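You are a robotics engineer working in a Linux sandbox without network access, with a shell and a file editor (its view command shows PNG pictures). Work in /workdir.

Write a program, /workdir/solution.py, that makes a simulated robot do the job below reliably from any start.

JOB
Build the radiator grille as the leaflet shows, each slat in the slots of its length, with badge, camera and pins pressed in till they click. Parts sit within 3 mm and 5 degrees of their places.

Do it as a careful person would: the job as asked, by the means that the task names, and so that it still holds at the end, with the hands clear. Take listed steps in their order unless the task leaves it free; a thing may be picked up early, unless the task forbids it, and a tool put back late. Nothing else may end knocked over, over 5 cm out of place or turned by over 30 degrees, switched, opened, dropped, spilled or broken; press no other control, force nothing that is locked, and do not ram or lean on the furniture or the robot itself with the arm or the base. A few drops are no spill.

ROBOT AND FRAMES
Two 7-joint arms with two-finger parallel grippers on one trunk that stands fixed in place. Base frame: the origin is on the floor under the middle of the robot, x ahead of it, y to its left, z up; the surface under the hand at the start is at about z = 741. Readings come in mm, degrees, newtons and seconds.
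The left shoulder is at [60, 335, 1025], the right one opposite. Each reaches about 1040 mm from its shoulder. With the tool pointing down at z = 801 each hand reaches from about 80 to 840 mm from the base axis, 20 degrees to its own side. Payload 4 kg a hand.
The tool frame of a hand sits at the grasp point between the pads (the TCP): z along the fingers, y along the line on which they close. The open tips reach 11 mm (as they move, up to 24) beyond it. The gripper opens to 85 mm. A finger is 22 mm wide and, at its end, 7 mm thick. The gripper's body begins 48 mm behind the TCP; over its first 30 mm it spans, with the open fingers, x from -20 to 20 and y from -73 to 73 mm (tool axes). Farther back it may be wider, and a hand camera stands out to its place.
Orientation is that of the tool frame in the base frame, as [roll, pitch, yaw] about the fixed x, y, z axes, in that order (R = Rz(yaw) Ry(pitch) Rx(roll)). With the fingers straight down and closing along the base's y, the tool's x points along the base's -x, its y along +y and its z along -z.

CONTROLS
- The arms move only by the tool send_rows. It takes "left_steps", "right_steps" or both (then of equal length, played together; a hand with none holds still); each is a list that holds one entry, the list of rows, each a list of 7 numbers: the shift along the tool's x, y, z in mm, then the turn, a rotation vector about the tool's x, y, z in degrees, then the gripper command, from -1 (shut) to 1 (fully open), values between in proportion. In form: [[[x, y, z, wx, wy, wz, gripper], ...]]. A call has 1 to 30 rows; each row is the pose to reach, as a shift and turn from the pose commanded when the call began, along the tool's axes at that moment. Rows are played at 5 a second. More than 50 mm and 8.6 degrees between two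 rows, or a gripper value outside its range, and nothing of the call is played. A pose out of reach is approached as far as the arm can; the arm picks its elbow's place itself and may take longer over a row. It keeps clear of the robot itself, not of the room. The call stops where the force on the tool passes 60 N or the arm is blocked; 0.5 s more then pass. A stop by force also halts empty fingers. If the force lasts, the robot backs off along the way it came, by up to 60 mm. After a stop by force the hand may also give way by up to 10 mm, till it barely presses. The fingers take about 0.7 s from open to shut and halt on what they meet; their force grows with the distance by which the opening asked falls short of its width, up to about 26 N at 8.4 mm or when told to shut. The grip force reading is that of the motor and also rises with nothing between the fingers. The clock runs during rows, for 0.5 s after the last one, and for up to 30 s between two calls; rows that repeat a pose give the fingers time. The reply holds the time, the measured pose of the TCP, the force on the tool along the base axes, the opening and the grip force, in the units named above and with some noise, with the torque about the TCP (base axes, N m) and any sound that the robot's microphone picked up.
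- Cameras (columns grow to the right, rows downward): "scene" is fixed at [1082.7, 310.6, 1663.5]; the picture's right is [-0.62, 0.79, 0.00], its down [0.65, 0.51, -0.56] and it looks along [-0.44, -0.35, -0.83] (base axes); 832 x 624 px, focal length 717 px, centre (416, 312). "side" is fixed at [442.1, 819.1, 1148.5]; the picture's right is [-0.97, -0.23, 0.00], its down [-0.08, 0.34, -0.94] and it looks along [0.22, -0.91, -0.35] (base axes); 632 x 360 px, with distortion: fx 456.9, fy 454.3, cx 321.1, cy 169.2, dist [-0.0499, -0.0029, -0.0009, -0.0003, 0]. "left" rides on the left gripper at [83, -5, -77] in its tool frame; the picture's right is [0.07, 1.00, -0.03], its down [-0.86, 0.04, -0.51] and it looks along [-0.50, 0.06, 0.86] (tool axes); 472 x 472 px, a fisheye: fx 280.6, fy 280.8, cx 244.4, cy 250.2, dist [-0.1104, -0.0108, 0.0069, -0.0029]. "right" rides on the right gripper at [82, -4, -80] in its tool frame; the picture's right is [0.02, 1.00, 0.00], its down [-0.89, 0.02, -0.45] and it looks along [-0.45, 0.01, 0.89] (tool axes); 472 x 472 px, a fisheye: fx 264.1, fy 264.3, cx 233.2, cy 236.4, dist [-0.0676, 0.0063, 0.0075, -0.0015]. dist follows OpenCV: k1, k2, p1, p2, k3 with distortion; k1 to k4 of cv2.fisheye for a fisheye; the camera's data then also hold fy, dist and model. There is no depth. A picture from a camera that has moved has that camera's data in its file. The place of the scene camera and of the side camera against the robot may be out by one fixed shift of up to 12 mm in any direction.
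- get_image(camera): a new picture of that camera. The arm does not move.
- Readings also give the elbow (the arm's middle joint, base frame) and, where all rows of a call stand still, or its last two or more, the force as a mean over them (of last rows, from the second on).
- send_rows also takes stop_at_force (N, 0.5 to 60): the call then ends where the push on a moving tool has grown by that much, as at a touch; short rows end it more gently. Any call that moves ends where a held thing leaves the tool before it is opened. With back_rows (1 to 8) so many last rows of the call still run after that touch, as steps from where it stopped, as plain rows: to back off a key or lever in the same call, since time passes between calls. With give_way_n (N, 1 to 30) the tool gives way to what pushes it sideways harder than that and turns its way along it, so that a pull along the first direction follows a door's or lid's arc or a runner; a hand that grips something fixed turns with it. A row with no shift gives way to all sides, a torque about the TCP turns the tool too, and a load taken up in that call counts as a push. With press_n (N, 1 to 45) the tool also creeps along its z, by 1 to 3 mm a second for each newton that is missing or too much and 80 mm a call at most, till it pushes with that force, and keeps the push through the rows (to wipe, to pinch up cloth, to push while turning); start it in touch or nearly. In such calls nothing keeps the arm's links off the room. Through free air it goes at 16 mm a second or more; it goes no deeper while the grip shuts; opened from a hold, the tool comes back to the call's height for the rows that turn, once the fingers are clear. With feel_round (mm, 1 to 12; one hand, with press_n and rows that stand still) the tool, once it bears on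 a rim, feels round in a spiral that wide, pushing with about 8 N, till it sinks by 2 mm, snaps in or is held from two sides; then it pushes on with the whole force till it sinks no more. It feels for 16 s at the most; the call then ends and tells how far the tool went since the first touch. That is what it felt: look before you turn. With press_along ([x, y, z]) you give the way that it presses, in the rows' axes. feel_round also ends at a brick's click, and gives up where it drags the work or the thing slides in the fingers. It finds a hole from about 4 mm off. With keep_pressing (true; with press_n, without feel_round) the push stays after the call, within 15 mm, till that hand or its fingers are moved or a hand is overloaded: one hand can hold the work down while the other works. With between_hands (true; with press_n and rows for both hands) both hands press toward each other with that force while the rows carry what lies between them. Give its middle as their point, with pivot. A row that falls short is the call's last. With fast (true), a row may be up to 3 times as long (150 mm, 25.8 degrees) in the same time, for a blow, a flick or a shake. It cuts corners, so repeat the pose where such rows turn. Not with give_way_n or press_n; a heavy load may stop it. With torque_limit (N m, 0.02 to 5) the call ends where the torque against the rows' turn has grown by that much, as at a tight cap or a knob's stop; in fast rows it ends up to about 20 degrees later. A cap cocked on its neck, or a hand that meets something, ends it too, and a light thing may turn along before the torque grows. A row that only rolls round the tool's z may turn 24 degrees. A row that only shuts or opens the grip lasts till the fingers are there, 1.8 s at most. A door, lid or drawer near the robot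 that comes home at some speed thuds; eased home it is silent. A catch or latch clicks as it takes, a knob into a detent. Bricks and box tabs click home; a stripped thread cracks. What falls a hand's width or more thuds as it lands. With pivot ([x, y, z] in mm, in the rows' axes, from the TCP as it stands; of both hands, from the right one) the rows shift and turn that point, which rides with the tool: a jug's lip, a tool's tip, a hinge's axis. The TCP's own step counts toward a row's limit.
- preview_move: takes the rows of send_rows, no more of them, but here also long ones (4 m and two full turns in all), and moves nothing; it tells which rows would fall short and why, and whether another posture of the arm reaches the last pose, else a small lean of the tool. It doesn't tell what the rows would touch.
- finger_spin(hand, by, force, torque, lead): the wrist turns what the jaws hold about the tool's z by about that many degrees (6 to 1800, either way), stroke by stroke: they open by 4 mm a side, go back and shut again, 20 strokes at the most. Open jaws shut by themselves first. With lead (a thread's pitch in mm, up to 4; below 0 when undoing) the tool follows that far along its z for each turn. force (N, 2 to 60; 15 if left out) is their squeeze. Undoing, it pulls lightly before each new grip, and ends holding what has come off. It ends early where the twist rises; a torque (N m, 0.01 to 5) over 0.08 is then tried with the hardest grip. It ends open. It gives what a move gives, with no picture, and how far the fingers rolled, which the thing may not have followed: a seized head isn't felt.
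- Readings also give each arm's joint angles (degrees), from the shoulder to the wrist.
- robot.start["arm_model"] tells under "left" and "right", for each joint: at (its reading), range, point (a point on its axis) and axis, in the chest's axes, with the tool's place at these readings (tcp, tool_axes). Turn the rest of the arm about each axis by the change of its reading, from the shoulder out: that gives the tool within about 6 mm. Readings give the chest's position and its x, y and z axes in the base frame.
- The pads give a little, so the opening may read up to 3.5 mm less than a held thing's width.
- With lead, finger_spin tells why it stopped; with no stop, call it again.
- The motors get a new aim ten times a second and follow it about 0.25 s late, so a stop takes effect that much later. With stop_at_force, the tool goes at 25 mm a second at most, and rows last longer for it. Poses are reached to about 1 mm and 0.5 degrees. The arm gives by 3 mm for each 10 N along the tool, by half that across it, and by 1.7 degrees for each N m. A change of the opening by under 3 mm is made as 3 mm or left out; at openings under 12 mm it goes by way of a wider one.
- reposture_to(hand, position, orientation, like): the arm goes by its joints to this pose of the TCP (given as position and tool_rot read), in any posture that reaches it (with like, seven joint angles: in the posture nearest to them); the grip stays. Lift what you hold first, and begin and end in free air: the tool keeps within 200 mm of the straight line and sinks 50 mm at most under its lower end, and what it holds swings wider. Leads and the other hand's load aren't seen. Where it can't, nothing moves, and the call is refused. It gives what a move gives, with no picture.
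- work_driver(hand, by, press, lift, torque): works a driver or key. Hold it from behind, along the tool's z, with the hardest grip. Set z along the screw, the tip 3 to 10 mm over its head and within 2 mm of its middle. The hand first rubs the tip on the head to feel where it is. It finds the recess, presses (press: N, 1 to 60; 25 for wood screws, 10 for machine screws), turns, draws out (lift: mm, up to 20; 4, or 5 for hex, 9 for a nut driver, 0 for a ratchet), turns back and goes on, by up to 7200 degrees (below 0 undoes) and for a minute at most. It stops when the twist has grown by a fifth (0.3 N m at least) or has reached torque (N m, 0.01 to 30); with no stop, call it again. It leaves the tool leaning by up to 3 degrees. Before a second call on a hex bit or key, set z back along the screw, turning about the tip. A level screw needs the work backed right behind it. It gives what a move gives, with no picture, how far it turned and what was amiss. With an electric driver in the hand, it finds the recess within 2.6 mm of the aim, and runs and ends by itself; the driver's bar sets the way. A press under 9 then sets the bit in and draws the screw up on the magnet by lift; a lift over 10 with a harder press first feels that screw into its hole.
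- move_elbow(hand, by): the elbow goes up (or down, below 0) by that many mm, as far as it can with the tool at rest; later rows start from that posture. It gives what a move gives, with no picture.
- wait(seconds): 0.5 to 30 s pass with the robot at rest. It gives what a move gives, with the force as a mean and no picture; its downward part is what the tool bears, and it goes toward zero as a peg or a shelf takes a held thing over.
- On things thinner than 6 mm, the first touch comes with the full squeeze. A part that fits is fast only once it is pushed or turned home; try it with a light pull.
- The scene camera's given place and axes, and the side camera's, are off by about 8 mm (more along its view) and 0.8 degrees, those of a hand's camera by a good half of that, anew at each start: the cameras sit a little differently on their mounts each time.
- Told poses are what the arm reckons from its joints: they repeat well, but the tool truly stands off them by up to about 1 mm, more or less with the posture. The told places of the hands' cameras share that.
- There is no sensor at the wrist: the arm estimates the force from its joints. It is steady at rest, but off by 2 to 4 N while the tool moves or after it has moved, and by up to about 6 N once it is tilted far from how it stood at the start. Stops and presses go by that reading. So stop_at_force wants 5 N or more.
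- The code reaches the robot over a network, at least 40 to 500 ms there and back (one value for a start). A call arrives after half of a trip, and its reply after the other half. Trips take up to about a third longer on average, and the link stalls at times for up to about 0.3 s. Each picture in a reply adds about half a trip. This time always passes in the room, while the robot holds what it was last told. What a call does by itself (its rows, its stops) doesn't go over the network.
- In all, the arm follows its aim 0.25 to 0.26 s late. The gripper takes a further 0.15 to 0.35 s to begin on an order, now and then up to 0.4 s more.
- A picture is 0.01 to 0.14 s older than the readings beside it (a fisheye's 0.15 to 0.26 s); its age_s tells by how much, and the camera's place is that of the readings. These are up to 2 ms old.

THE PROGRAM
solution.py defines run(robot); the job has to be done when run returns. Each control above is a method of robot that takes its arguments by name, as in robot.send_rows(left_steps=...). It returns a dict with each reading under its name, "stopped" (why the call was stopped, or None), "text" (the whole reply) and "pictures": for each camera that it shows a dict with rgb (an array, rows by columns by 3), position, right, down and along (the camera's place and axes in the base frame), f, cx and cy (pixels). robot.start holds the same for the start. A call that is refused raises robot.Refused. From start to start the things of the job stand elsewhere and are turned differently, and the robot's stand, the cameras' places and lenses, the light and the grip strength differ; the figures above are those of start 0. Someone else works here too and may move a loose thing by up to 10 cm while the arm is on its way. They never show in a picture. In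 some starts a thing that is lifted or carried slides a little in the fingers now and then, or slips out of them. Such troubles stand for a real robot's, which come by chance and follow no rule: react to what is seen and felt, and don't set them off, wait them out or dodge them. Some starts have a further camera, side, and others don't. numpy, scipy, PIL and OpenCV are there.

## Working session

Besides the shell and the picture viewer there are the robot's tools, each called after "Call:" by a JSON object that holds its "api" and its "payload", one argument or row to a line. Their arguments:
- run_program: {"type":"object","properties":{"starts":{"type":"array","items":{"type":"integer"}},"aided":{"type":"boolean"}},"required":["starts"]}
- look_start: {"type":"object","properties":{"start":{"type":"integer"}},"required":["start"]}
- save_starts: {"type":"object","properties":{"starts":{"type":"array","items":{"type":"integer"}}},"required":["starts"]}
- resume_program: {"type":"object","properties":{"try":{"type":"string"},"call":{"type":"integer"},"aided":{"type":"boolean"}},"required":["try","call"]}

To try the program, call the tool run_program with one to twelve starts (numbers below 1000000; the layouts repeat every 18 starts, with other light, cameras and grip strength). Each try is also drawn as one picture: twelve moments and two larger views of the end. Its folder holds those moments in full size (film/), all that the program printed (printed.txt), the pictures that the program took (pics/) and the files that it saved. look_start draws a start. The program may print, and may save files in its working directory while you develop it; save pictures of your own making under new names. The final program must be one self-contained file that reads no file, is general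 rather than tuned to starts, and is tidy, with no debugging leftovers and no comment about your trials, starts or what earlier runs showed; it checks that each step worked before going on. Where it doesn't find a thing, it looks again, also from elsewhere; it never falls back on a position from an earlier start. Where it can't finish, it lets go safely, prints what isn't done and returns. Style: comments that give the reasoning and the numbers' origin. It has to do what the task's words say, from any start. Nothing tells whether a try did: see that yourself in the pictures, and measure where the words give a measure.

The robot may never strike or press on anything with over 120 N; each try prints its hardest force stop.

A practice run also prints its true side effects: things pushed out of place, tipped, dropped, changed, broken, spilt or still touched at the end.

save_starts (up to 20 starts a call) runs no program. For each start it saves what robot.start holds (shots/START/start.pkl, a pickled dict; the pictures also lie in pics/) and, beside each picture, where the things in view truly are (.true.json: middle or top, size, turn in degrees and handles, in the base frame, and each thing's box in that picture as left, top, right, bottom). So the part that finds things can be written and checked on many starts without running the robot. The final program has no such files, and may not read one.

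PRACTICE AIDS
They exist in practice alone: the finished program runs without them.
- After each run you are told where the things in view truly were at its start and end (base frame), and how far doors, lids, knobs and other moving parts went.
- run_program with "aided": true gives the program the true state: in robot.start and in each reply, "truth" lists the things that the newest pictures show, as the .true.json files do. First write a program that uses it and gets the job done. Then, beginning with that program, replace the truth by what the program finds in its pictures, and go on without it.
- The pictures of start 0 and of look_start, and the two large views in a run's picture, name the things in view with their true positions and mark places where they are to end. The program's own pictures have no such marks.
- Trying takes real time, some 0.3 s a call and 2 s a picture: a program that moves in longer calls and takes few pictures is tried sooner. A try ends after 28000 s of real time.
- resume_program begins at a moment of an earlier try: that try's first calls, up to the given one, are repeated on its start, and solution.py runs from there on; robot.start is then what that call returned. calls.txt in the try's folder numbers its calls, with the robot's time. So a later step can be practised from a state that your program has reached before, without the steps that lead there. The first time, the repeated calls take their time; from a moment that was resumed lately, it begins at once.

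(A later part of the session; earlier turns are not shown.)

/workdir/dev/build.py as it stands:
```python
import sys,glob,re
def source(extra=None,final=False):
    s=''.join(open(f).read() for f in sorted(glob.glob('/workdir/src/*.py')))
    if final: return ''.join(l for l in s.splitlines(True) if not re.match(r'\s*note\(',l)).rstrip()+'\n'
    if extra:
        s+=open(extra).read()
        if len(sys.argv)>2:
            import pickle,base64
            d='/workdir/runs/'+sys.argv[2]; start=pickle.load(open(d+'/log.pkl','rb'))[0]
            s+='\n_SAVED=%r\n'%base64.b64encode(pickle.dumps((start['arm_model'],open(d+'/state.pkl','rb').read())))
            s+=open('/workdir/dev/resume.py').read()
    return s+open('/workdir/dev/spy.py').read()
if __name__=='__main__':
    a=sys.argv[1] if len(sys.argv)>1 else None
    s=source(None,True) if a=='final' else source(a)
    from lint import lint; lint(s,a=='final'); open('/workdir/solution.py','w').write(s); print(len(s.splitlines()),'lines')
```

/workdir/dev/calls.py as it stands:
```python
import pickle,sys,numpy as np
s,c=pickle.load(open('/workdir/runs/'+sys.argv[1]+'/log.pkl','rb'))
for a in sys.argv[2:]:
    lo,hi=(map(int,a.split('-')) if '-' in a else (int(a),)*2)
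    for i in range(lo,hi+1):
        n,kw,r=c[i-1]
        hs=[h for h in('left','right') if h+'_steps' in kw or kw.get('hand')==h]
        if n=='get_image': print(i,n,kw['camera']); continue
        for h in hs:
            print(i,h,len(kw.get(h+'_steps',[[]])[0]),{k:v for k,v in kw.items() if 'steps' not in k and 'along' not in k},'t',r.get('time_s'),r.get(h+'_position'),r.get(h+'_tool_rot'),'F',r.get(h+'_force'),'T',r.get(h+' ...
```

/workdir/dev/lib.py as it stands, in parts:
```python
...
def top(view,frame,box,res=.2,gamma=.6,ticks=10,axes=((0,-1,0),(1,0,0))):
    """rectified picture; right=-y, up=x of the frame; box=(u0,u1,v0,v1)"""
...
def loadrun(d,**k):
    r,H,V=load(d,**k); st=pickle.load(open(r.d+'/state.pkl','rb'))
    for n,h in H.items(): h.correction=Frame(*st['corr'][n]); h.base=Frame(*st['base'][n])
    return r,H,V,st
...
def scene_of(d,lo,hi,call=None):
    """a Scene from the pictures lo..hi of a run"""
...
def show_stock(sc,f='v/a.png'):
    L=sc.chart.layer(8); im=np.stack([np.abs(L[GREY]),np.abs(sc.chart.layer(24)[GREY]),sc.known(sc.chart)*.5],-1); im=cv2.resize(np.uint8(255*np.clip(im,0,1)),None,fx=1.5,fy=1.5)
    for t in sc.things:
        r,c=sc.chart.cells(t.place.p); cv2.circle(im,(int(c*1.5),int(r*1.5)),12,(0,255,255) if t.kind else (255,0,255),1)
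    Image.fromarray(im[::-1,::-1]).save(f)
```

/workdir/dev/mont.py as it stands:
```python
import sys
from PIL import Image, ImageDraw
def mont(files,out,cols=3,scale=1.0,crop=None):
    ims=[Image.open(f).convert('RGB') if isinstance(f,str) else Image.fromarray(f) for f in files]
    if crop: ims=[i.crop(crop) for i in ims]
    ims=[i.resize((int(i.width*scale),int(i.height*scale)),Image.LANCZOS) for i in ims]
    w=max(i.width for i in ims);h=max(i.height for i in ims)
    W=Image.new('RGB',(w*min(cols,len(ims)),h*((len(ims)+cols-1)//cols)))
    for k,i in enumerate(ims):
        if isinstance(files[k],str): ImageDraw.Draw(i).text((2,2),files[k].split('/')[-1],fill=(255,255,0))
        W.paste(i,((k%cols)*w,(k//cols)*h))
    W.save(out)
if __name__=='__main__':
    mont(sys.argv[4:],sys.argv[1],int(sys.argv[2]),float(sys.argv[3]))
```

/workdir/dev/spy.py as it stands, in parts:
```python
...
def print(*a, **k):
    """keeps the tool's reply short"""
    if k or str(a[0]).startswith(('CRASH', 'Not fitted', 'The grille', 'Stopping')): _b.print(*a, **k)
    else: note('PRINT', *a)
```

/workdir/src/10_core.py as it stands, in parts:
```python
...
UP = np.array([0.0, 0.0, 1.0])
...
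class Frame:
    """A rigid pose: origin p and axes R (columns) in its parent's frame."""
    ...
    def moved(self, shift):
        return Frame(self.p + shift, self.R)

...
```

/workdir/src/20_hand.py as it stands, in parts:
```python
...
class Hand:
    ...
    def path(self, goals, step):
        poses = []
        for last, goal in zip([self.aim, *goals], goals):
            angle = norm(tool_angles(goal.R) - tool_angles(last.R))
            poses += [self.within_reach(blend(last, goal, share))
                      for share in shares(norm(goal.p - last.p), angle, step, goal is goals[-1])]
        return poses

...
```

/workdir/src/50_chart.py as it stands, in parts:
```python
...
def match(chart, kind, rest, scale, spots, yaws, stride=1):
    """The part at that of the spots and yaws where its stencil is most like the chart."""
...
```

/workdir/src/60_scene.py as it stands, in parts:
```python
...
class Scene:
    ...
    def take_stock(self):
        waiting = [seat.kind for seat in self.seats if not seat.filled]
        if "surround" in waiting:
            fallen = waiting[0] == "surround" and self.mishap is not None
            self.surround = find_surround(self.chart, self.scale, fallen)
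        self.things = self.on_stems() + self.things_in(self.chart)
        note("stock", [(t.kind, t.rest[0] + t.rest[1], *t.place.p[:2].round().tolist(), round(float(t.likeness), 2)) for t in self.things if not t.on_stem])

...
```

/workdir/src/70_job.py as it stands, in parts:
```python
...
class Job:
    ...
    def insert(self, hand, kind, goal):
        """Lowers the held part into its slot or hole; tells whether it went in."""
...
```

```bash
cd /workdir && awk '/CHECKPOINT 12/{f=1} f' runs/023_start8/notes.txt | cut -c1-200 | head -64; grep pattern runs/023_start8/notes.txt | head -3
```

```text
[306] CHECKPOINT 12
[309] SIGHT pin right 15 <[0.6, -1.27, -0.0] 0.04> 0.72
[311] INSPECT pin -> pin (0, 0) <[740.33, -235.51, 739.35] 4.42> 0.92 ('push pin', [740.0, -235.0, 755.0], -86.0, 0, 740.0)
[314] grip 13.3 13.19 [0.85, -0.08, 1.83]
[317] HOLD <[-0.04, 0.06, 0.01] -0.00> 0.82 <[-0.13, 0.04, -0.05] -0.00> 0 0.82 [590.31, 0.58, 787.83] ('push pin', [590.0, 1.0, 802.0], -86.0, 1, 786.0)
[320]   reply stopped in row 17 (right hand): touch 
[320] INSERT [0.77, 0.84, 7.89]
[321] PUSHED [0.27, 0.54, 2.39]
[326]   reply stopped in row 13 (right hand): touch 
[326] PROBE x 6.85
[327]   reply  {'right_still pressing with': 15}
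[327] PRESS 15 [1.26, 0.09, 6.03] [2.25, 0.98, 13.16]
[328]   reply stopped in row 18 (right hand): the force on the tool passed its limit at 60 N (the readings are from after the stop) {'heard': 'snap'}
[328] PRESS 25 [-0.21, -0.69, 0.62] [2.46, 0.89, 23.58]
[332] PROBE x 0.55
[333] CHECKPOINT 13
[335] SIGHT pin right 15 <[0.5, -0.41, -0.0] -0.09> 0.72
[337] INSPECT pin -> pin (0, 0) <[742.68, -271.42, 739.35] 4.42> 0.92 ('push pin', [743.0, -271.0, 755.0], -86.0, 0, 740.0)
[340] grip 13.3 13.19 [0.84, 0.36, 2.23]
[343] HOLD <[0.01, 0.07, -0.0] 0.00> 0.86 <[0.06, 0.07, -0.04] 0.00> 0 0.86 [602.0, 91.78, 787.51] ('push pin', [602.0, 92.0, 802.0], -86.0, 0, 786.0)
[346]   reply stopped in row 14 (right hand): touch 
[346] INSERT [-0.58, -0.45, 11.78]
[347] PUSHED [0.12, -0.75, 2.28]
[352]   reply stopped in row 13 (right hand): touch 
[352] PROBE x 6.85
[353]   reply  {'right_still pressing with': 15}
[353] PRESS 15 [1.29, 0.87, 5.6] [1.44, 2.16, 13.48]
[354]   reply  {'right_still pressing with': 25, 'heard': 'snap'}
[354] PRESS 25 [0.14, 1.11, 0.08] [1.6, 2.06, 23.49]
[358] PROBE x 0.45
[359] CHECKPOINT 14
[361] SIGHT pin right 15 <[-0.28, 0.28, -0.0] -0.23> 0.75
[363] INSPECT pin -> pin (0, 0) <[745.48, -306.95, 739.35] 4.42> 0.92 ('shortest slat', [730.0, -146.0, 763.0], -86.0, 0, 750.0)
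[366] grip 13.3 13.19 [-0.76, -0.01, 2.13]
[369] HOLD <[0.09, -0.09, -0.02] 0.00> 0.36 <[1.29, -0.1, -0.22] 0.00> 0 0.82 [616.02, -87.82, 788.11] ('long slat', [708.0, -64.0, 763.0], 94.0, 0, 750.0)
[372]   reply stopped in row 12 (right hand): touch 
[372] INSERT [-0.06, -0.53, 16.26]
[373] PUSHED [-0.06, -0.73, 1.96]
[378]   reply stopped in row 11 (right hand): touch 
[378] PROBE x 6.95
[379]   reply  {'right_still pressing with': 15}
[379] PRESS 15 [1.54, 0.83, 5.9] [1.26, 1.02, 13.67]
[380]   reply stopped in row 12 (right hand): the force on the tool passed its limit at 60 N (the readings are from after the stop) {'heard': 'snap'}
[380] PRESS 25 [1.32, -0.05, 0.48] [0.34, 0.92, 23.6]
[384]   reply stopped in row 14 (right hand): touch 
[384] PROBE x 0.65
[385] CHECKPOINT 15
[387] SIGHT pin right 30 <[0.79, -1.5, 0.0] 0.04> 0.67
[389] INSPECT pin -> pin (0, 0) <[748.28, -343.34, 739.35] 4.42> 0.95 ('shortest slat', [730.0, -146.0, 763.0], -86.0, 0, 750.0)
[392] grip 13.3 13.19 [0.75, 0.64, 1.97]
[396] HOLD <[-0.09, -0.05, 0.0] 0.00> 0.8 <[-0.23, -0.01, -0.0] -0.00> 0 0.8 [618.29, 146.32, 788.38] ('push pin', [644.0, 94.0, 769.0], -86.0, 0, 753.0)
[399]   reply stopped in row 17 (right hand): touch 
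[399] INSERT [3.92, 1.88, 15.23]
[400] PUSHED [5.52, 2.68, 2.13]
[405] PROBE x -8.48
[408] changes []
[408] LOST pin ('push pin', [644.0, 94.0, 769.0], -86.0, 0, 753.0)
[436] stock []
[438] SIGHT pin right 30 <[-0.1, -0.38, -0.0] 0.23> 0.68
[440] INSPECT pin -> pin (0, 0) <[751.25, -378.9, 739.35] 4.42> 0.95 ('shortest slat', [730.0, -146.0, 763.0], -86.0, 0, 750.0)
[443] grip 13.3 13.19 [0.79, 0.2, 1.77]
[447] HOLD <[-0.16, -0.12, 0.01] -0.00> 0.8 <[-0.46, -0.11, 0.12] 0.00> 0 0.73 [617.79, 145.26, 787.21] ('push pin', [644.0, 94.0, 769.0], -86.0, 0, 753.0)
[450]   reply stopped in row 14 (right hand): touch 
[450] INSERT [1.32, -0.62, 10.24]
[70] pattern 1.0 <[746.0, -308.0, 733.76] 4.42>
[70] pattern 0.8399999737739563 <[698.0, 300.0, 733.76] 4.42>
[70] pattern 0.9800000190734863 <[500.0, -36.0, 733.76] 2.00>
```

View /workdir/runs/023_start8/film.png

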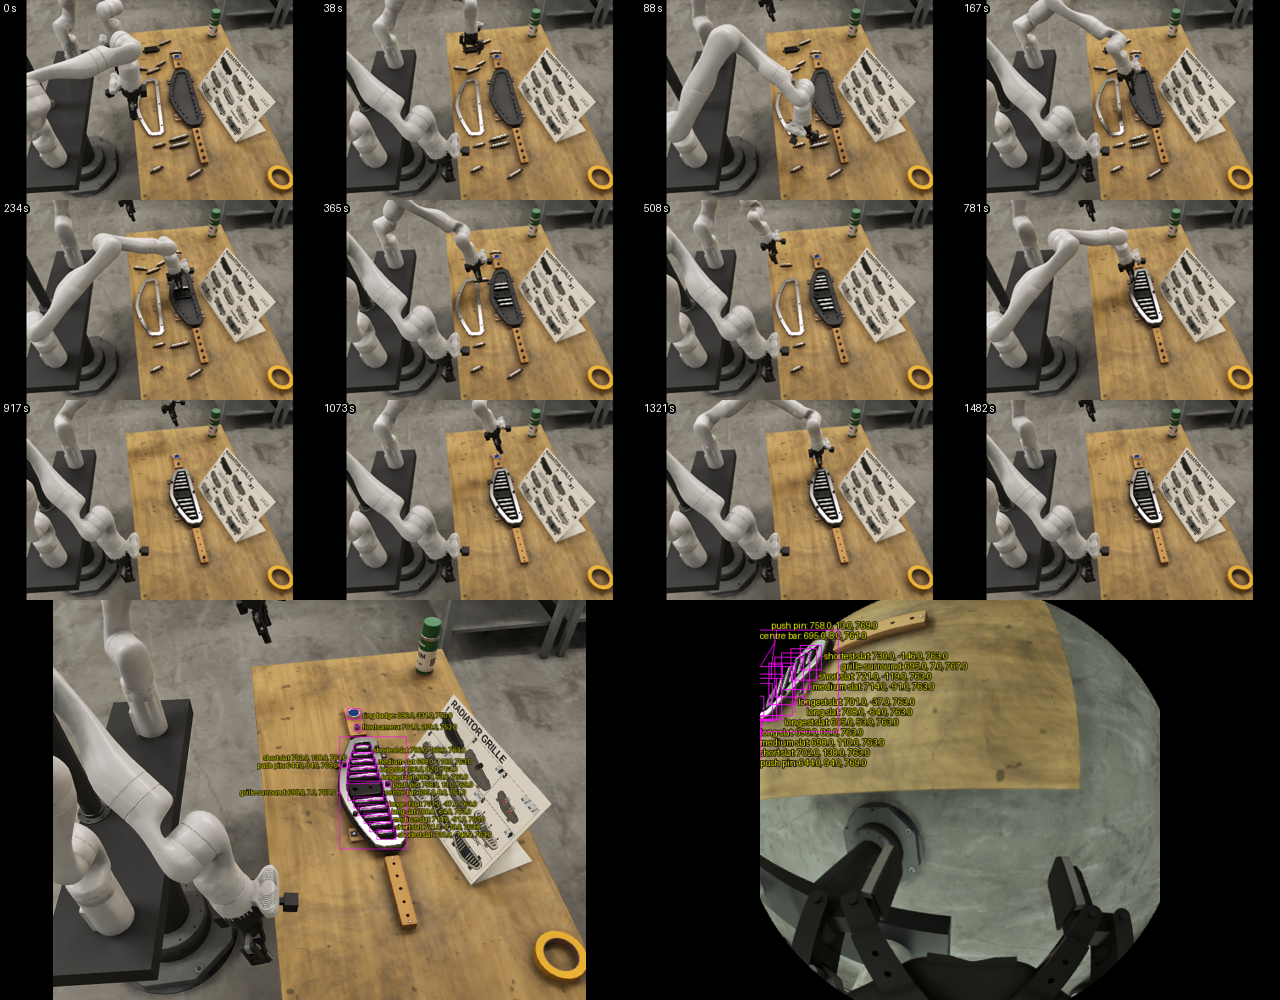

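```bash
cd /workdir && python dev/calls.py 023_start8 394-408 446-452 | cut -c1-220; cat > /tmp/t.py <<'EOF'
import sys; sys.path.insert(0,'dev')
from lib import *
r,H,V,st=loadrun('023_start8',only=[387,396,408,438,743,745,748,750,742,744,747,749])
print([k for k in V if k>380])
for i in (395,397,398,399,400,448,449,450): print(i,r.calls[i-1][2]['right_joint angles'],r.calls[i-1][2]['right_elbow'], np.array(r.calls[i-1][1]['right_steps'][0])[-1])
ks=[387,408]+[k for k in V if k>740][:2]
Image.fromarray(np.vstack([np.hstack([cv2.resize(V[k].rgb,None,fx=1.6,fy=1.6) for k in ks[i:i+2]]) for i in (0,2)])).save('v/a.png')
EOF
python /tmp/t.py
```

```text
394 right 30 {} t 876.8 [610.8, 141.9, 833.1] [180.0, -29.9, 24.7] F [0.0, 2.0, -0.2] T [-0.27, -0.03, -0.02] gap 13.3 
395 right 3 {} t 878.1 [611.5, 143.4, 833.4] [-179.9, -30.0, 24.1] F [-0.9, 1.8, -1.2] T [-0.1, -0.09, 0.0] gap 13.3 
396 get_image right
397 right 11 {} t 881.1 [740.8, 151.7, 833.0] [-179.9, -30.0, 24.2] F [1.5, 1.0, -0.6] T [-0.24, 0.29, 0.21] gap 13.3 
398 right 5 {} t 882.8 [741.2, 150.8, 819.8] [-179.9, -30.1, 24.7] F [1.5, 1.7, 0.7] T [-0.26, 0.38, 0.05] gap 13.3 
399 right 17 {'stop_at_force': 10.0} t 887.0 [744.3, 153.3, 812.2] [-179.7, -31.3, 24.5] F [0.9, 2.6, 2.7] T [-0.26, 0.11, -0.06] gap 13.3 stopped in row 17 (right hand): the forc
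400 right 20 {'press_n': 17} t 891.7 [745.9, 154.1, 799.1] [-179.5, -32.9, 24.4] F [2.4, 1.7, 16.0] T [-0.2, -0.06, 0.06] gap 12.7 
401 right 3 {} t 894.2 [746.0, 154.1, 800.0] [-179.5, -32.9, 24.4] F [1.1, 2.1, -1.3] T [-0.16, 0.16, 0.08] gap 16.7 
402 right 6 {} t 896.0 [740.8, 150.6, 812.8] [-179.6, -31.2, 24.5] F [1.7, 3.1, -1.0] T [-0.26, 0.24, -0.12] gap 16.7 
403 right 5 {} t 897.7 [742.0, 154.4, 844.1] [179.9, -34.9, 4.6] F [1.9, 0.9, -3.1] T [-0.12, 0.03, 0.16] gap 0.0 
404 right 4 {} t 899.1 [741.9, 154.1, 827.0] [179.9, -34.9, 4.7] F [1.3, 2.3, 0.3] T [-0.28, 0.27, -0.01] gap 0.0 
405 right 14 {'stop_at_force': 10.0} t 902.5 [741.7, 154.1, 800.5] [179.9, -34.9, 4.6] F [2.2, 1.1, -0.3] T [-0.1, 0.4, 0.07] gap 0.0 
406 right 6 {} t 904.4 [741.9, 154.1, 835.6] [179.9, -34.9, 4.6] F [1.3, 1.4, -0.1] T [-0.14, 0.25, -0.06] gap 0.0 
407 right 10 {} t 907.0 [703.1, 137.5, 826.2] [179.9, -29.8, 24.6] F [0.3, 1.9, -0.7] T [-0.26, 0.01, 0.02] gap 85.2 
408 get_image right
446 right 5 {} t 976.6 [611.0, 142.1, 831.9] [179.7, -29.9, 24.7] F [-0.7, 1.2, -2.7] T [-0.1, -0.13, 0.06] gap 13.3 
447 get_image right
448 right 11 {} t 979.7 [739.8, 152.9, 831.8] [-179.9, -30.0, 24.5] F [0.0, 1.5, -2.9] T [-0.15, -0.13, 0.04] gap 13.3 
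449 right 5 {} t 981.4 [739.1, 152.1, 819.5] [-179.9, -30.0, 24.5] F [2.0, 2.4, -0.3] T [-0.21, 0.39, 0.02] gap 13.3 
450 right 16 {'stop_at_force': 10.0} t 984.9 [740.8, 151.9, 807.2] [-179.9, -29.8, 24.5] F [0.5, 1.6, -4.6] T [-0.01, 0.23, -0.01] gap 13.3 stopped in row 14 (right hand): the forc
451 right 20 {'press_n': 17} t 989.5 [741.4, 152.2, 799.1] [-179.8, -31.8, 24.5] F [-1.5, -0.1, 17.4] T [-0.28, 0.09, 0.02] gap 13.3 
452 right 3 {} t 991.6 [741.6, 152.3, 799.1] [-179.8, -31.9, 24.6] F [1.0, 2.3, 0.3] T [-0.26, 0.17, 0.02] gap 18.0 
[0] PRINT [387, 396, 408, 438, 742, 744, 748, 750]
[0] PRINT 395 [51.3, 51.3, 12.5, 75.8, 2.2, 25.3, -23.5] [270.0, -76.0, 1287.0] [0.8, -1.12, 0.43, -0.02, 0.03, 0.04, -1.0]
[0] PRINT 397 [39.9, 65.6, 7.3, 42.4, 0.6, 42.9, -14.8] [358.1, -87.9, 1197.8] [105.16, 45.79, 60.76, 0.03, -0.0, -0.09, -1.0]
[0] PRINT 398 [39.7, 66.3, 7.0, 43.4, 0.6, 41.1, -14.2] [360.1, -88.0, 1192.9] [-7.15, 0.14, 10.96, 0.01, -0.0, -0.07, -1.0]
[0] PRINT 399 [39.8, 66.8, 7.2, 44.5, 0.7, 38.3, -14.6] [361.1, -86.0, 1190.2] [-12.26, -0.19, 20.68, -0.05, -0.02, 0.04, -1.0]
[0] PRINT 400 [40.1, 67.2, 7.5, 47.1, 0.9, 33.7, -15.2] [359.9, -83.9, 1187.1] [0.0, 0.0, 0.0, 0.0, 0.0, 0.0, -1.0]
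[0] PRINT 448 [39.5, 65.6, 6.0, 42.6, 2.1, 42.6, -15.1] [359.0, -90.0, 1198.0] [105.07, 44.66, 60.3, 0.07, 0.02, 0.0, -1.0]
[0] PRINT 449 [39.6, 66.2, 6.0, 43.6, 2.1, 41.0, -15.2] [360.9, -89.0, 1193.9] [-6.99, 0.17, 10.7, -0.0, -0.0, -0.04, -1.0]
[0] PRINT 450 [39.4, 67.5, 5.9, 43.0, 2.0, 40.6, -15.2] [364.1, -87.0, 1185.1] [-12.0, -0.02, 20.75, -0.0, -0.0, -0.04, -1.0]
```

View /workdir/v/a.png

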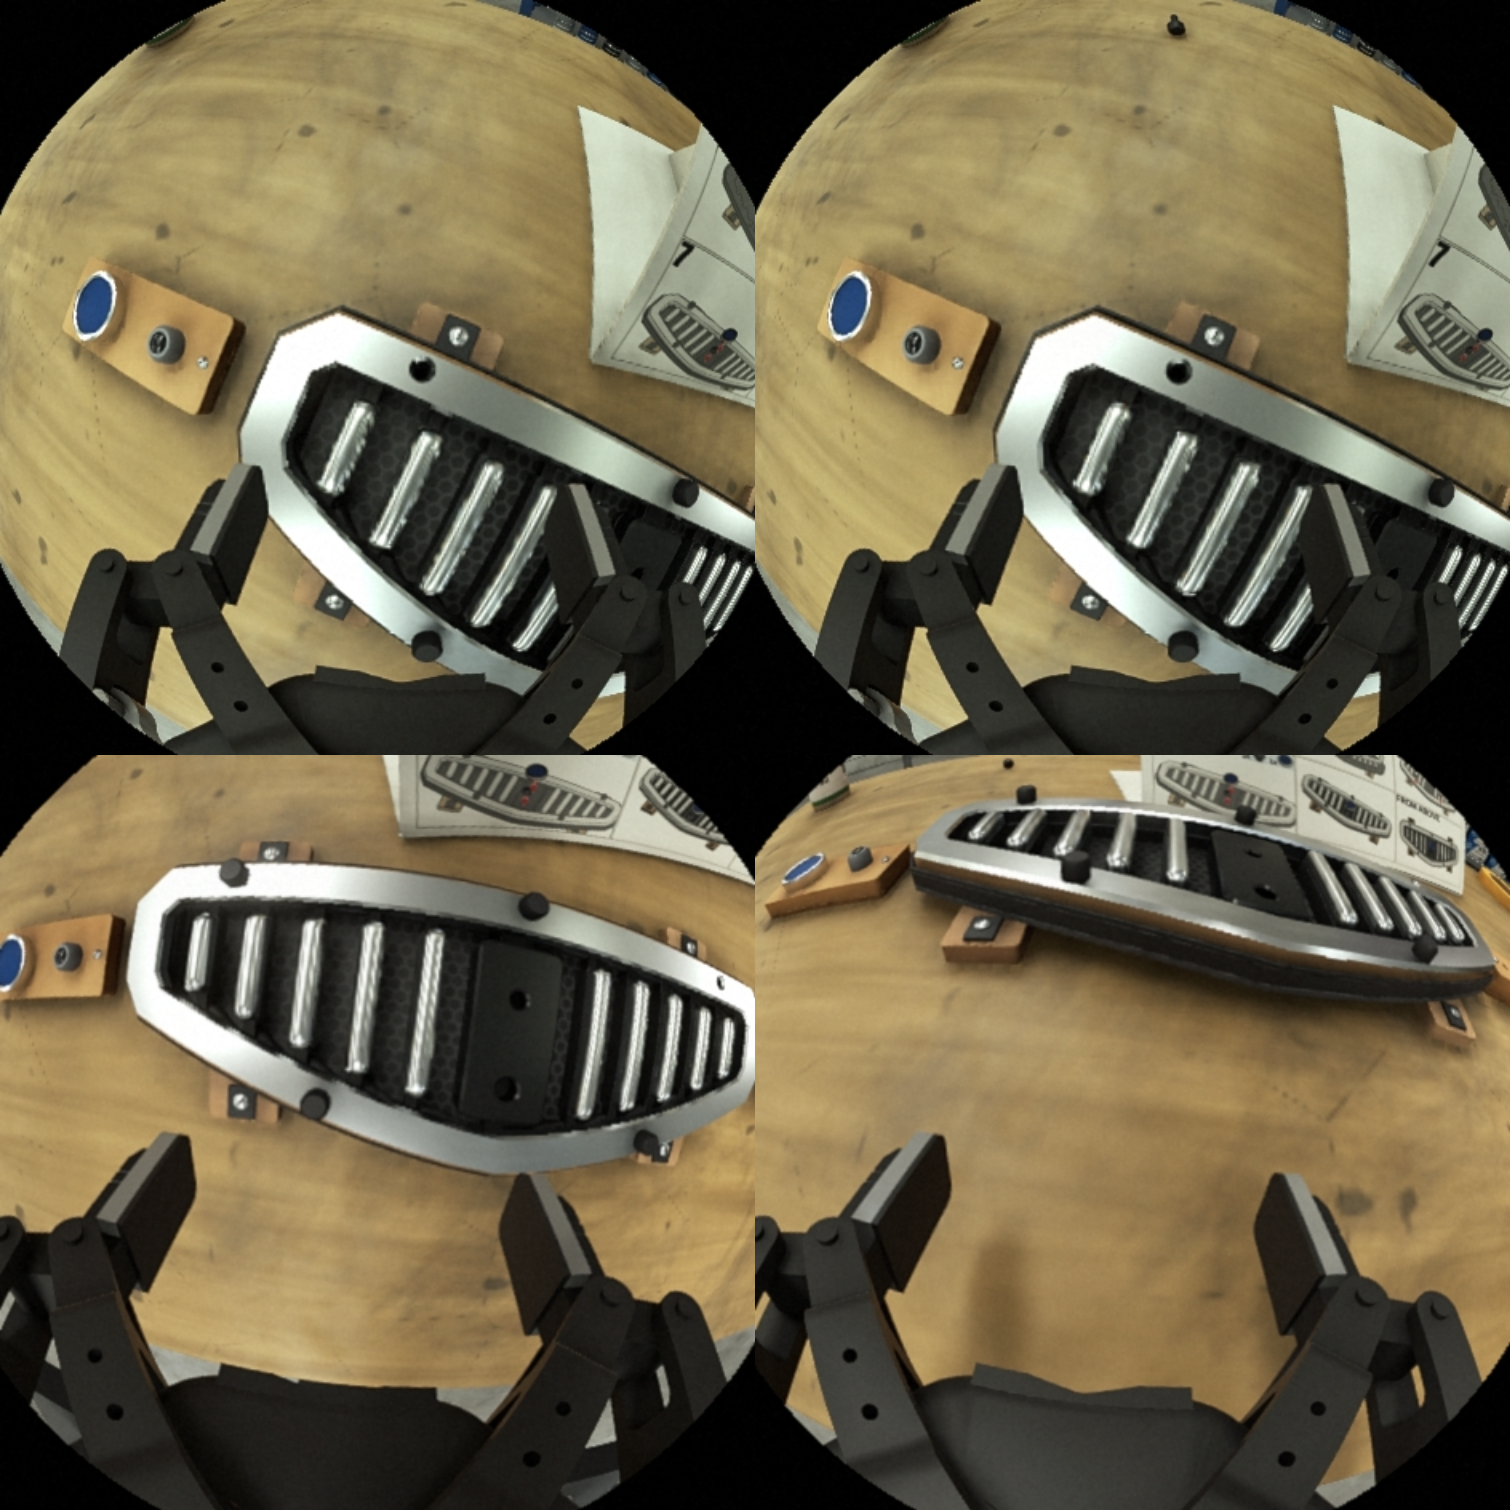

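```bash
cd /workdir
sed -n '/^\[7[0-9]\]/,/CHECKPOINT 1/p' runs/023_start15/notes.txt | grep -v "stock\|pattern" | cut -c1-200 | head -32; echo; grep -E "^\[(10[5-9]|1[1-3][0-9])\]" runs/023_start2/notes.txt | cut -c1-200 | head -24; echo;  grep -E "^\[(21[2-9]|2[23][0-9])\]" runs/023_start8/notes.txt | cut -c1-200 | head -14; python dev/calls.py 023_start8 217-218 | cut -c1-200;  python dev/calls.py 023_start2 115-116 | cut -c1-200
```

```text
[70] surround [(0.86)] <[507.45, -42.77, 743.7] 5.01>
[72] SIGHT centre bar left 15 <[0.19, 0.12, 0.0] -0.02> 0.79
[74] fit 0.97
[74] INSPECT centre bar -> long slat (0, 0) <[589.2, 316.24, 743.7] 21.01> 0.8399999737739563 ('long slat', [589.0, 317.0, 757.0], 111.0, 0, 743.0)
[74] PRINT centre bar: from close by the part looks different; trying again.
[102] surround [(0.89)] <[507.44, -42.65, 743.7] 4.99>
[129] surround [(0.88)] <[507.37, -42.79, 743.7] 4.97>
[131] SIGHT centre bar left 15 <[0.06, 0.24, 0.0] 0.00> 0.78
[133] fit 0.95
[133] INSPECT centre bar -> centre bar (0, 0) <[576.75, 430.47, 743.7] 1.67> 0.9599999785423279 ('centre bar', [577.0, 431.0, 754.0], -88.0, 0, 743.0)
[136] grip 47.2 46.99 [0.09, -0.5, -0.01]
[139] HOLD <[0.21, -0.19, -0.06] -0.08> 0.83 <[0.32, -0.19, -0.64] -0.08> 0 0.82 [542.35, -29.02, 793.27] ('centre bar', [543.0, -29.0, 804.0], -88.0, 0, 793.0)
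[142] INSERT [-0.3, 0.16, -0.22]
[146] SEATED? centre bar <[-1.02, 0.26, -0.0] -0.12> 0.84 ('centre bar', [686.0, -22.0, 771.0], -87.0, 0, 760.0)
[146] CHECKPOINT 1

[107] SIGHT longest slat right 15 <[0.04, -0.01, 0.0] 0.03> 0.9
[109] fit 0.91
[109] INSPECT longest slat -> longest slat (0, 0) <[685.26, -258.95, 749.58] -4.09> 0.8299999833106995 ('longest slat', [685.0, -258.0, 761.0], -94.0, 0, 749.0)
[109] PRINT longest slat: the part has been moved; trying again.
[112] SIGHT longest slat right 15 <[-0.05, -0.3, 0.0] 0.03> 0.9
[114] fit 0.88
[114] INSPECT longest slat -> longest slat (0, 0) <[685.04, -259.03, 749.58] -4.01> 0.8199999928474426 ('longest slat', [685.0, -258.0, 761.0], -94.0, 0, 749.0)
[116]   reply stopped in row 9 (right hand): touch 
[117] PRINT longest slat: the fingers met something on the way down; trying again.
[120] fit 0.89
[120] INSPECT longest slat -> longest slat (0, 0) <[685.17, -258.92, 749.58] -3.99> 0.8100000023841858 ('longest slat', [685.0, -258.0, 761.0], -94.0, 0, 749.0)
[122]   reply stopped in row 19 (right hand): touch 
[124] FETCH [1.03, 0.92, 21.44] 0.0
[125]   reply stopped in row 2 (right hand): the held thing left the tool 
[128]   reply stopped in row 17 (right hand): touch 
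[130] FETCH [-0.07, -0.08, 25.14] 0.0
[134]   reply stopped in row 17 (right hand): touch 
[136] FETCH [0.32, 0.18, 26.14] 0.0

[212] SEATED? short slat <[0.04, -0.11, -0.0] 0.15> 0.76 ('short slat', [702.0, 138.0, 763.0], -86.0, 0, 750.0)
[212] CHECKPOINT 8
[214] SIGHT short slat left 25 <[0.09, 0.64, 0.0] -0.23> 0.89
[216] fit 0.94
[216] INSPECT short slat -> short slat (0, 0) <[695.4, 386.79, 733.76] 1.60> 0.7300000190734863 ('short slat', [696.0, 387.0, 747.0], -88.0, 0, 734.0)
[219] PRINT short slat: the fingers met something on the way down; trying again.
[222] fit 0.89
[222] INSPECT short slat -> short slat (0, 0) <[695.73, 387.06, 733.76] 1.58> 0.7300000190734863 ('short slat', [696.0, 387.0, 747.0], -88.0, 0, 734.0)
[224]   reply stopped in row 24 (left hand): touch 
[226] FETCH [-0.23, -0.06, 11.16] 11.2
[229]   reply stopped in row 16 (left hand): touch 
[233] fit 0.97
[233] INSPECT None -> short slat (0, 0) <[499.52, 281.01, 733.76] -0.01> 0.75 ('short slat', [500.0, 281.0, 747.0], -90.0, 0, 734.0)
[235] SIGHT short slat left 25 <[0.03, 0.51, 0.0] -0.21> 0.87
217 left 5 {} t 466.0 [685.7, 386.5, 801.5] [179.9, -24.8, 1.7] F [-0.5, -0.3, 1.6] T [0.04, -0.05, 0.22] gap 20.8 
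218 left 9 {'stop_at_force': 10.0} t 468.4 [686.3, 386.4, 770.7] [179.8, -24.9, 1.7] F [-0.2, 0.5, 8.0] T [0.14, 0.37, -0.01] gap 20.8 
115 right 6 {} t 238.8 [679.3, -258.4, 816.1] [-180.0, -14.7, -4.0] F [-0.1, -0.4, 0.9] T [0.08, 0.1, -0.03] gap 19.6 
116 right 9 {'stop_at_force': 10.0} t 241.2 [678.6, -257.9, 792.1] [-179.8, -14.9, -4.0] F [-0.2, 0.8, 2.2] T [-0.02, 0.28, -0.12] gap 19.6 stopped in row 9 (right hand): the force
```

```bash
cd /workdir && cat > dev/stats.py <<'EOF'
import sys,glob,re,collections,numpy as np
np.set_printoptions(suppress=True,precision=2,linewidth=170)
D=collections.defaultdict(list)
num=lambda s:[float(x) for x in re.findall(r'-?\d+\.?\d*',s)]
for pat in sys.argv[1].split(','):
  for f in sorted(glob.glob('/workdir/runs/'+pat+'/notes.txt')):
    kind=''; run=f.split('/')[-2]
    for l in open(f):
        m=re.match(r'\[(\d+)\] (\S+) (.*)',l)
        if not m: continue
        c,tag,rest=m.groups(); w=f'{run}@{c}'; rest=rest.split("('")[0]
        if tag=='SIGHT': kind=re.split(' left| right',rest)[0].split()[-1]; D['SIGHT',kind].append((num(rest)[1:],w))
        elif tag in('INSERT','FELT','PUSHED','PROBE','fit','OVER'): D[tag,kind].append((num(rest),w))
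        elif tag=='SEATED?': D[tag,rest.split(' <')[0].split()[-1]].append((num(rest),w))
        elif tag=='grip': n=num(rest); D[tag,kind].append(([n[0]-n[1],*n[2:]],w))
        elif tag=='INSPECT': D[tag,kind].append((num(rest)[-1:],w))
        elif tag=='HOLD': n=num(rest); D[tag,kind].append(([n[1],n[4],n[5],n[7],n[10]],w))
        elif tag=='PRESS': n=num(rest); D[tag,kind].append((n[:4],w))
        elif tag=='SUR': D[tag,''].append((num(rest)[-1:],w))
for k in sorted(D):
    if len(sys.argv)>2 and k[0] not in sys.argv[2:]: continue
    A=np.array([a for a,_ in D[k]])
    print(*k,len(A),'min',A.min(0),'med',np.median(A,0),'max',A.max(0))
    if 'all' in sys.argv: print('   ',' '.join(f'{a[-1]:.1f}' for a,_ in sorted(D[k],key=lambda e:e[0][-1])))
    if 'ends' in sys.argv: s=sorted(D[k],key=lambda e:e[0][-1]); print('   ',[(e[0][-1],e[1]) for e in s[:3]+s[-2:]])
EOF
python dev/stats.py '023*'; python dev/stats.py '023*' INSERT PUSHED PROBE all | grep -A1 "pin\|camera\|badge" | cut -c1-330 | grep -v "^--" | sed 's/ min.*//'
```

```text
FELT slat 1 min [-0.55 -0.35  0.09] med [-0.55 -0.35  0.09] max [-0.55 -0.35  0.09]
HOLD badge 6 min [-0.34  0.23 -1.46 -0.43  0.57] med [-0.03  0.61 -0.74  0.06  0.79] max [0.02 0.86 1.4  0.42 0.86]
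HOLD bar 8 min [-0.67  0.67 -1.31 -1.86  0.77] med [-0.17  0.79  0.12 -1.1   0.81] max [ 0.1   0.86  0.79 -0.64  0.9 ]
HOLD camera 6 min [-0.2   0.6  -0.65  0.14  0.76] med [-0.1   0.68 -0.32  0.44  0.8 ] max [-0.02  0.89  0.15  0.64  0.89]
HOLD pin 35 min [-0.3   0.35 -1.02 -0.22  0.73] med [-0.06  0.81 -0.14  0.06  0.82] max [0.29 0.9  1.29 0.45 0.89]
HOLD slat 79 min [-0.54  0.47 -1.36 -1.29  0.52] med [-0.1   0.81  0.09 -0.36  0.82] max [0.2  0.94 4.54 0.23 0.95]
INSERT badge 6 min [-0.69 -0.32  0.25] med [0.   0.2  1.11] max [0.59 0.35 7.39]
INSERT bar 8 min [-0.67 -0.32 -0.85] med [-0.27  0.01 -0.01] max [0.2 0.2 0.9]
INSERT camera 6 min [-0.71 -0.69 -0.09] med [-0.34 -0.2   3.94] max [0.3  0.15 8.91]
INSERT pin 35 min [-1.11 -1.22  6.02] med [ 0.08 -0.15 10.24] max [ 3.92  1.88 16.35]
INSERT slat 79 min [-0.84 -0.78 -0.7 ] med [-0.2  -0.2   0.18] max [1.25 0.53 6.59]
INSPECT badge 6 min [0.72] med [0.89] max [0.94]
INSPECT bar 9 min [0.84] med [0.99] max [0.99]
INSPECT camera 6 min [0.51] med [0.77] max [0.95]
INSPECT pin 36 min [0.] med [0.92] max [0.95]
INSPECT slat 86 min [0.72] med [0.79] max [0.89]
PRESS badge 16 min [15.    0.28 -1.62 -0.52] med [25.    0.99 -0.84  0.98] max [40.    1.97 -0.5   2.03]
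PRESS camera 5 min [15.    0.58 -0.77 -1.07] med [25.    0.59 -0.66  0.27] max [33.    0.86 -0.29  1.27]
PRESS pin 51 min [15.   -1.4  -0.69 -0.43] med [25.    0.69  0.33  4.66] max [40.    1.86  2.    6.78]
PROBE badge 11 min [-0.26] med [0.83] max [2.18]
PROBE camera 8 min [-0.41] med [0.28] max [1.49]
PROBE pin 57 min [-8.48] med [0.62] max [7.82]
PROBE slat 2 min [-1.05] med [-0.8] max [-0.55]
PUSHED badge 6 min [-0.84 -0.51 -0.31] med [ 0.05 -0.04  0.23] max [0.29 0.25 1.51]
PUSHED camera 6 min [-2.01 -0.72 -1.09] med [-0.74  0.12 -0.13] max [0.27 0.41 1.17]
PUSHED pin 35 min [-1.41 -1.52  1.35] med [-0.29 -0.2   6.54] max [5.52 2.68 9.07]
SEATED? bar 8 min [-1.02 -0.24 -0.   -0.12  0.76] med [-0.66  0.21  0.    0.15  0.84] max [-0.18  0.55 -0.    0.84  0.93]
SEATED? slat 79 min [-1.04 -0.93  0.   -0.6   0.48] med [-0.13 -0.14  0.    0.25  0.88] max [1.03 0.59 0.   1.18 0.96]
SEATED? surround 14 min [-0.51 -0.73 -0.   -0.36  0.6 ] med [-0.07 -0.01  0.   -0.03  0.69] max [ 0.54  1.22 -0.    0.1   0.77]
SIGHT badge 6 min [-0.63 -0.11  0.    0.    0.54] med [-0.43  0.07  0.    0.    0.79] max [-0.25  0.24  0.    0.01  0.92]
SIGHT bar 9 min [-0.2  -0.37 -0.   -0.06  0.78] med [ 0.06  0.    0.   -0.02  0.87] max [ 0.27  0.26 -0.    0.03  0.92]
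SIGHT camera 6 min [-1.2  -0.23 -0.   -0.08  0.48] med [-0.55  0.32  0.   -0.02  0.73] max [-0.18  0.42 -0.    0.04  0.84]
SIGHT pin 35 min [-0.91 -1.53 -0.   -0.37  0.63] med [-0.03 -0.38  0.    0.05  0.74] max [ 0.79  1.31 -0.    0.27  0.83]
SIGHT slat 86 min [-0.42 -1.14 -0.   -0.23  0.64] med [ 0.1   0.06  0.   -0.01  0.83] max [ 1.05  1.24 -0.    0.15  0.94]
SUR  14 min [0.71] med [0.79] max [0.85]
fit bar 9 min [0.94] med [0.95] max [0.97]
fit slat 86 min [0.77] med [0.93] max [0.97]
grip badge 6 min [-0.23 -1.24 -0.3  -0.31] med [-0.04 -0.01  0.11 -0.09] max [0.11 1.26 0.29 1.02]
grip bar 8 min [-0.2  -0.41 -0.5  -0.38] med [ 0.11  0.08 -0.1   0.08] max [0.26 1.02 0.18 0.74]
grip camera 6 min [ 0.11 -0.6  -0.55 -0.21] med [ 0.23 -0.07 -0.09  0.07] max [0.36 0.32 0.71 0.49]
grip pin 35 min [-0.26 -0.86 -0.64  1.34] med [0.06 0.54 0.13 1.72] max [0.11 1.56 0.64 2.33]
grip slat 79 min [-0.5  -0.68 -0.57 -0.84] med [-0.33  0.1   0.01  0.04] max [0.05 1.13 0.64 1.16]
INSERT badge 6
    0.2 0.3 0.4 1.8 6.7 7.4
INSERT camera 6
    -0.1 0.4 1.2 6.7 8.1 8.9
INSERT pin 35
    6.0 6.2 6.6 6.8 7.0 7.2 7.3 7.4 7.5 7.9 7.9 8.3 8.4 9.1 9.5 9.7 10.2 10.2 11.1 11.8 11.8 12.0 12.6 12.8 13.5 13.6 13.7 13.7 15.2 15.7 15.8 16.0 16.1 16.3 16.4
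PROBE badge 11
    -0.3 0.0 0.2 0.5 0.7 0.8 1.2 1.3 1.7 2.0 2.2
PROBE camera 8
    -0.4 -0.2 -0.1 0.2 0.4 0.5 0.8 1.5
PROBE pin 57
    -8.5 -0.0 0.1 0.1 0.1 0.1 0.1 0.2 0.2 0.2 0.3 0.3 0.3 0.3 0.3 0.3 0.3 0.4 0.4 0.4 0.5 0.5 0.5 0.5 0.6 0.6 0.6 0.6 0.6 0.7 0.7 0.7 0.7 0.8 0.9 5.1 5.5 5.8 5.8 5.8 5.8 6.1 6.1 6.4 6.5 6.6 6.6 6.8 6.8 6.8 6.9 7.0 7.0 7.1 7.2 7.2 7.8
PUSHED badge 6
    -0.3 -0.0 0.1 0.3 0.3 1.5
PUSHED camera 6
    -1.1 -1.1 -0.6 0.3 0.9 1.2
PUSHED pin 35
    1.4 1.4 1.5 1.5 1.7 1.8 1.8 1.8 2.0 2.0 2.0 2.1 2.1 2.1 2.1 2.3 2.4 6.5 6.9 7.0 7.0 7.3 7.4 7.5 7.6 7.8 7.9 8.1 8.1 8.1 8.2 8.4 8.5 8.6 9.1
```

```bash
cd /workdir && cat > /tmp/t.py <<'EOF'
import sys; sys.path.insert(0,'dev')
from lib import *
ims=[]
for d,lo,hi in (('023_start15',75,102),('023_start16',1,52)):
    sc=scene_of(d,lo,hi); t=time.time(); sc.take_stock(); print(time.time()-t); show_stock(sc,'/tmp/s.png'); ims.append(np.array(Image.open('/tmp/s.png')))
Image.fromarray(np.vstack(ims)).save('v/a.png')
EOF
python /tmp/t.py | cut -c1-700; grep -h "cpu" runs/023*/notes.txt
```

```text
[0] pattern 0.9599999785423279 <[508.0, -44.0, 743.7] 6.00>
[0] surround [(0.89)] <[507.44, -42.65, 743.7] 4.99>
[0] stock [('longest slat', 0, 535.0, -314.0, 0.9), (None, 0, 526.0, 442.0, 0.0), ('long slat', 0, 575.0, 198.0, 0.84), ('medium slat', 0, 578.0, 264.0, 0.85), ('longest slat', 0, 594.0, -439.0, 0.96), ('long slat', 0, 591.0, 316.0, 0.83), ('short slat', 0, 613.0, -272.0, 0.92), (None, 0, 641.0, -217.0, 0.0), (None, 0, 628.0, 428.0, 0.0), ('shortest slat', 0, 691.0, -473.0, 0.94), ('short slat', 0, 736.0, 447.0, 0.82), ('medium slat', 0, 800.0, 357.0, 0.9)]
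[0] PRINT 11.26
[0] pattern 0.9700000286102295 <[504.0, -90.0, 746.56] 2.00>
[0] surround [(0.89)] <[504.05, -89.54, 746.56] 2.07>
[0] stock [('shortest slat', 0, 422.0, -413.0, 0.85), ('shortest slat', 0, 448.0, -495.0, 0.83), ('centre bar', 0, 547.0, 293.0, 0.99), ('longest slat', 0, 546.0, -406.0, 0.81), ('medium slat', 0, 547.0, 240.0, 0.85), ('long slat', 0, 568.0, -358.0, 0.8), ('longest slat', 0, 622.0, 161.0, 0.84), ('long slat', 0, 642.0, 97.0, 0.93), ('short slat', 0, 750.0, 309.0, 0.85), (None, 0, 740.0, 95.0, 0.0), ('medium slat', 0, 813.0, 240.0, 0.86)]
[0] PRINT 15.58
[528] cpu 80.12
[573] cpu 68.72
[501] cpu 37.43
[484] cpu 35.95
[488] cpu 42.03
[468] cpu 35.47
[476] cpu 35.59
[751] cpu 54.86
```

View /workdir/v/a.png

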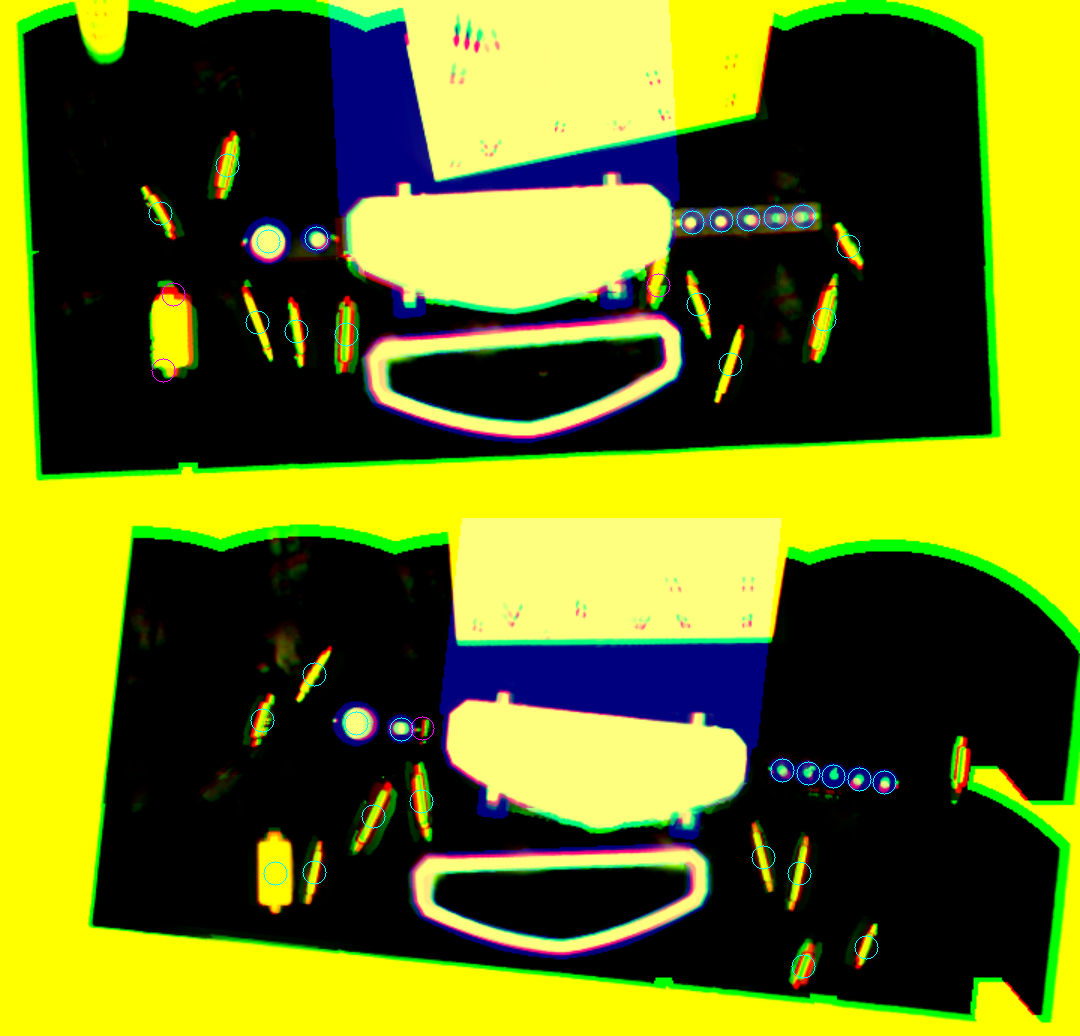

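```bash
cd /workdir && cat > /tmp/t.py <<'EOF'
import sys; sys.path.insert(0,'dev')
from lib import *
import re
d='023_start3'
ks=[int(re.match(r'\[(\d+)',l)[1]) for l in open(f'runs/{d}/notes.txt') if 'INSPECT pin' in l or 'INSPECT camera' in l]
r,H,V,st=loadrun(d,only=ks); S=st['S']; print(S,ks)
so=[Frame(*f) for k,f,*_ in st['sockets']]
a=Frame(np.mean([s.p for s in so[:5]],0),so[0].R).moved(18*S*UP); b=Frame(np.mean([s.p for s in so[5:]],0),so[0].R).moved(10*S*UP)
Image.fromarray(np.vstack([top(V[ks[2]],a,(-110,110,-35,35),.22,.9),top(V[ks[5]],b,(-110,110,-40,40),.22,.9)])).save('v/a.png')
EOF
python /tmp/t.py
```

```text
[0] PRINT 1.01 [290, 316, 342, 368, 395, 422]
```

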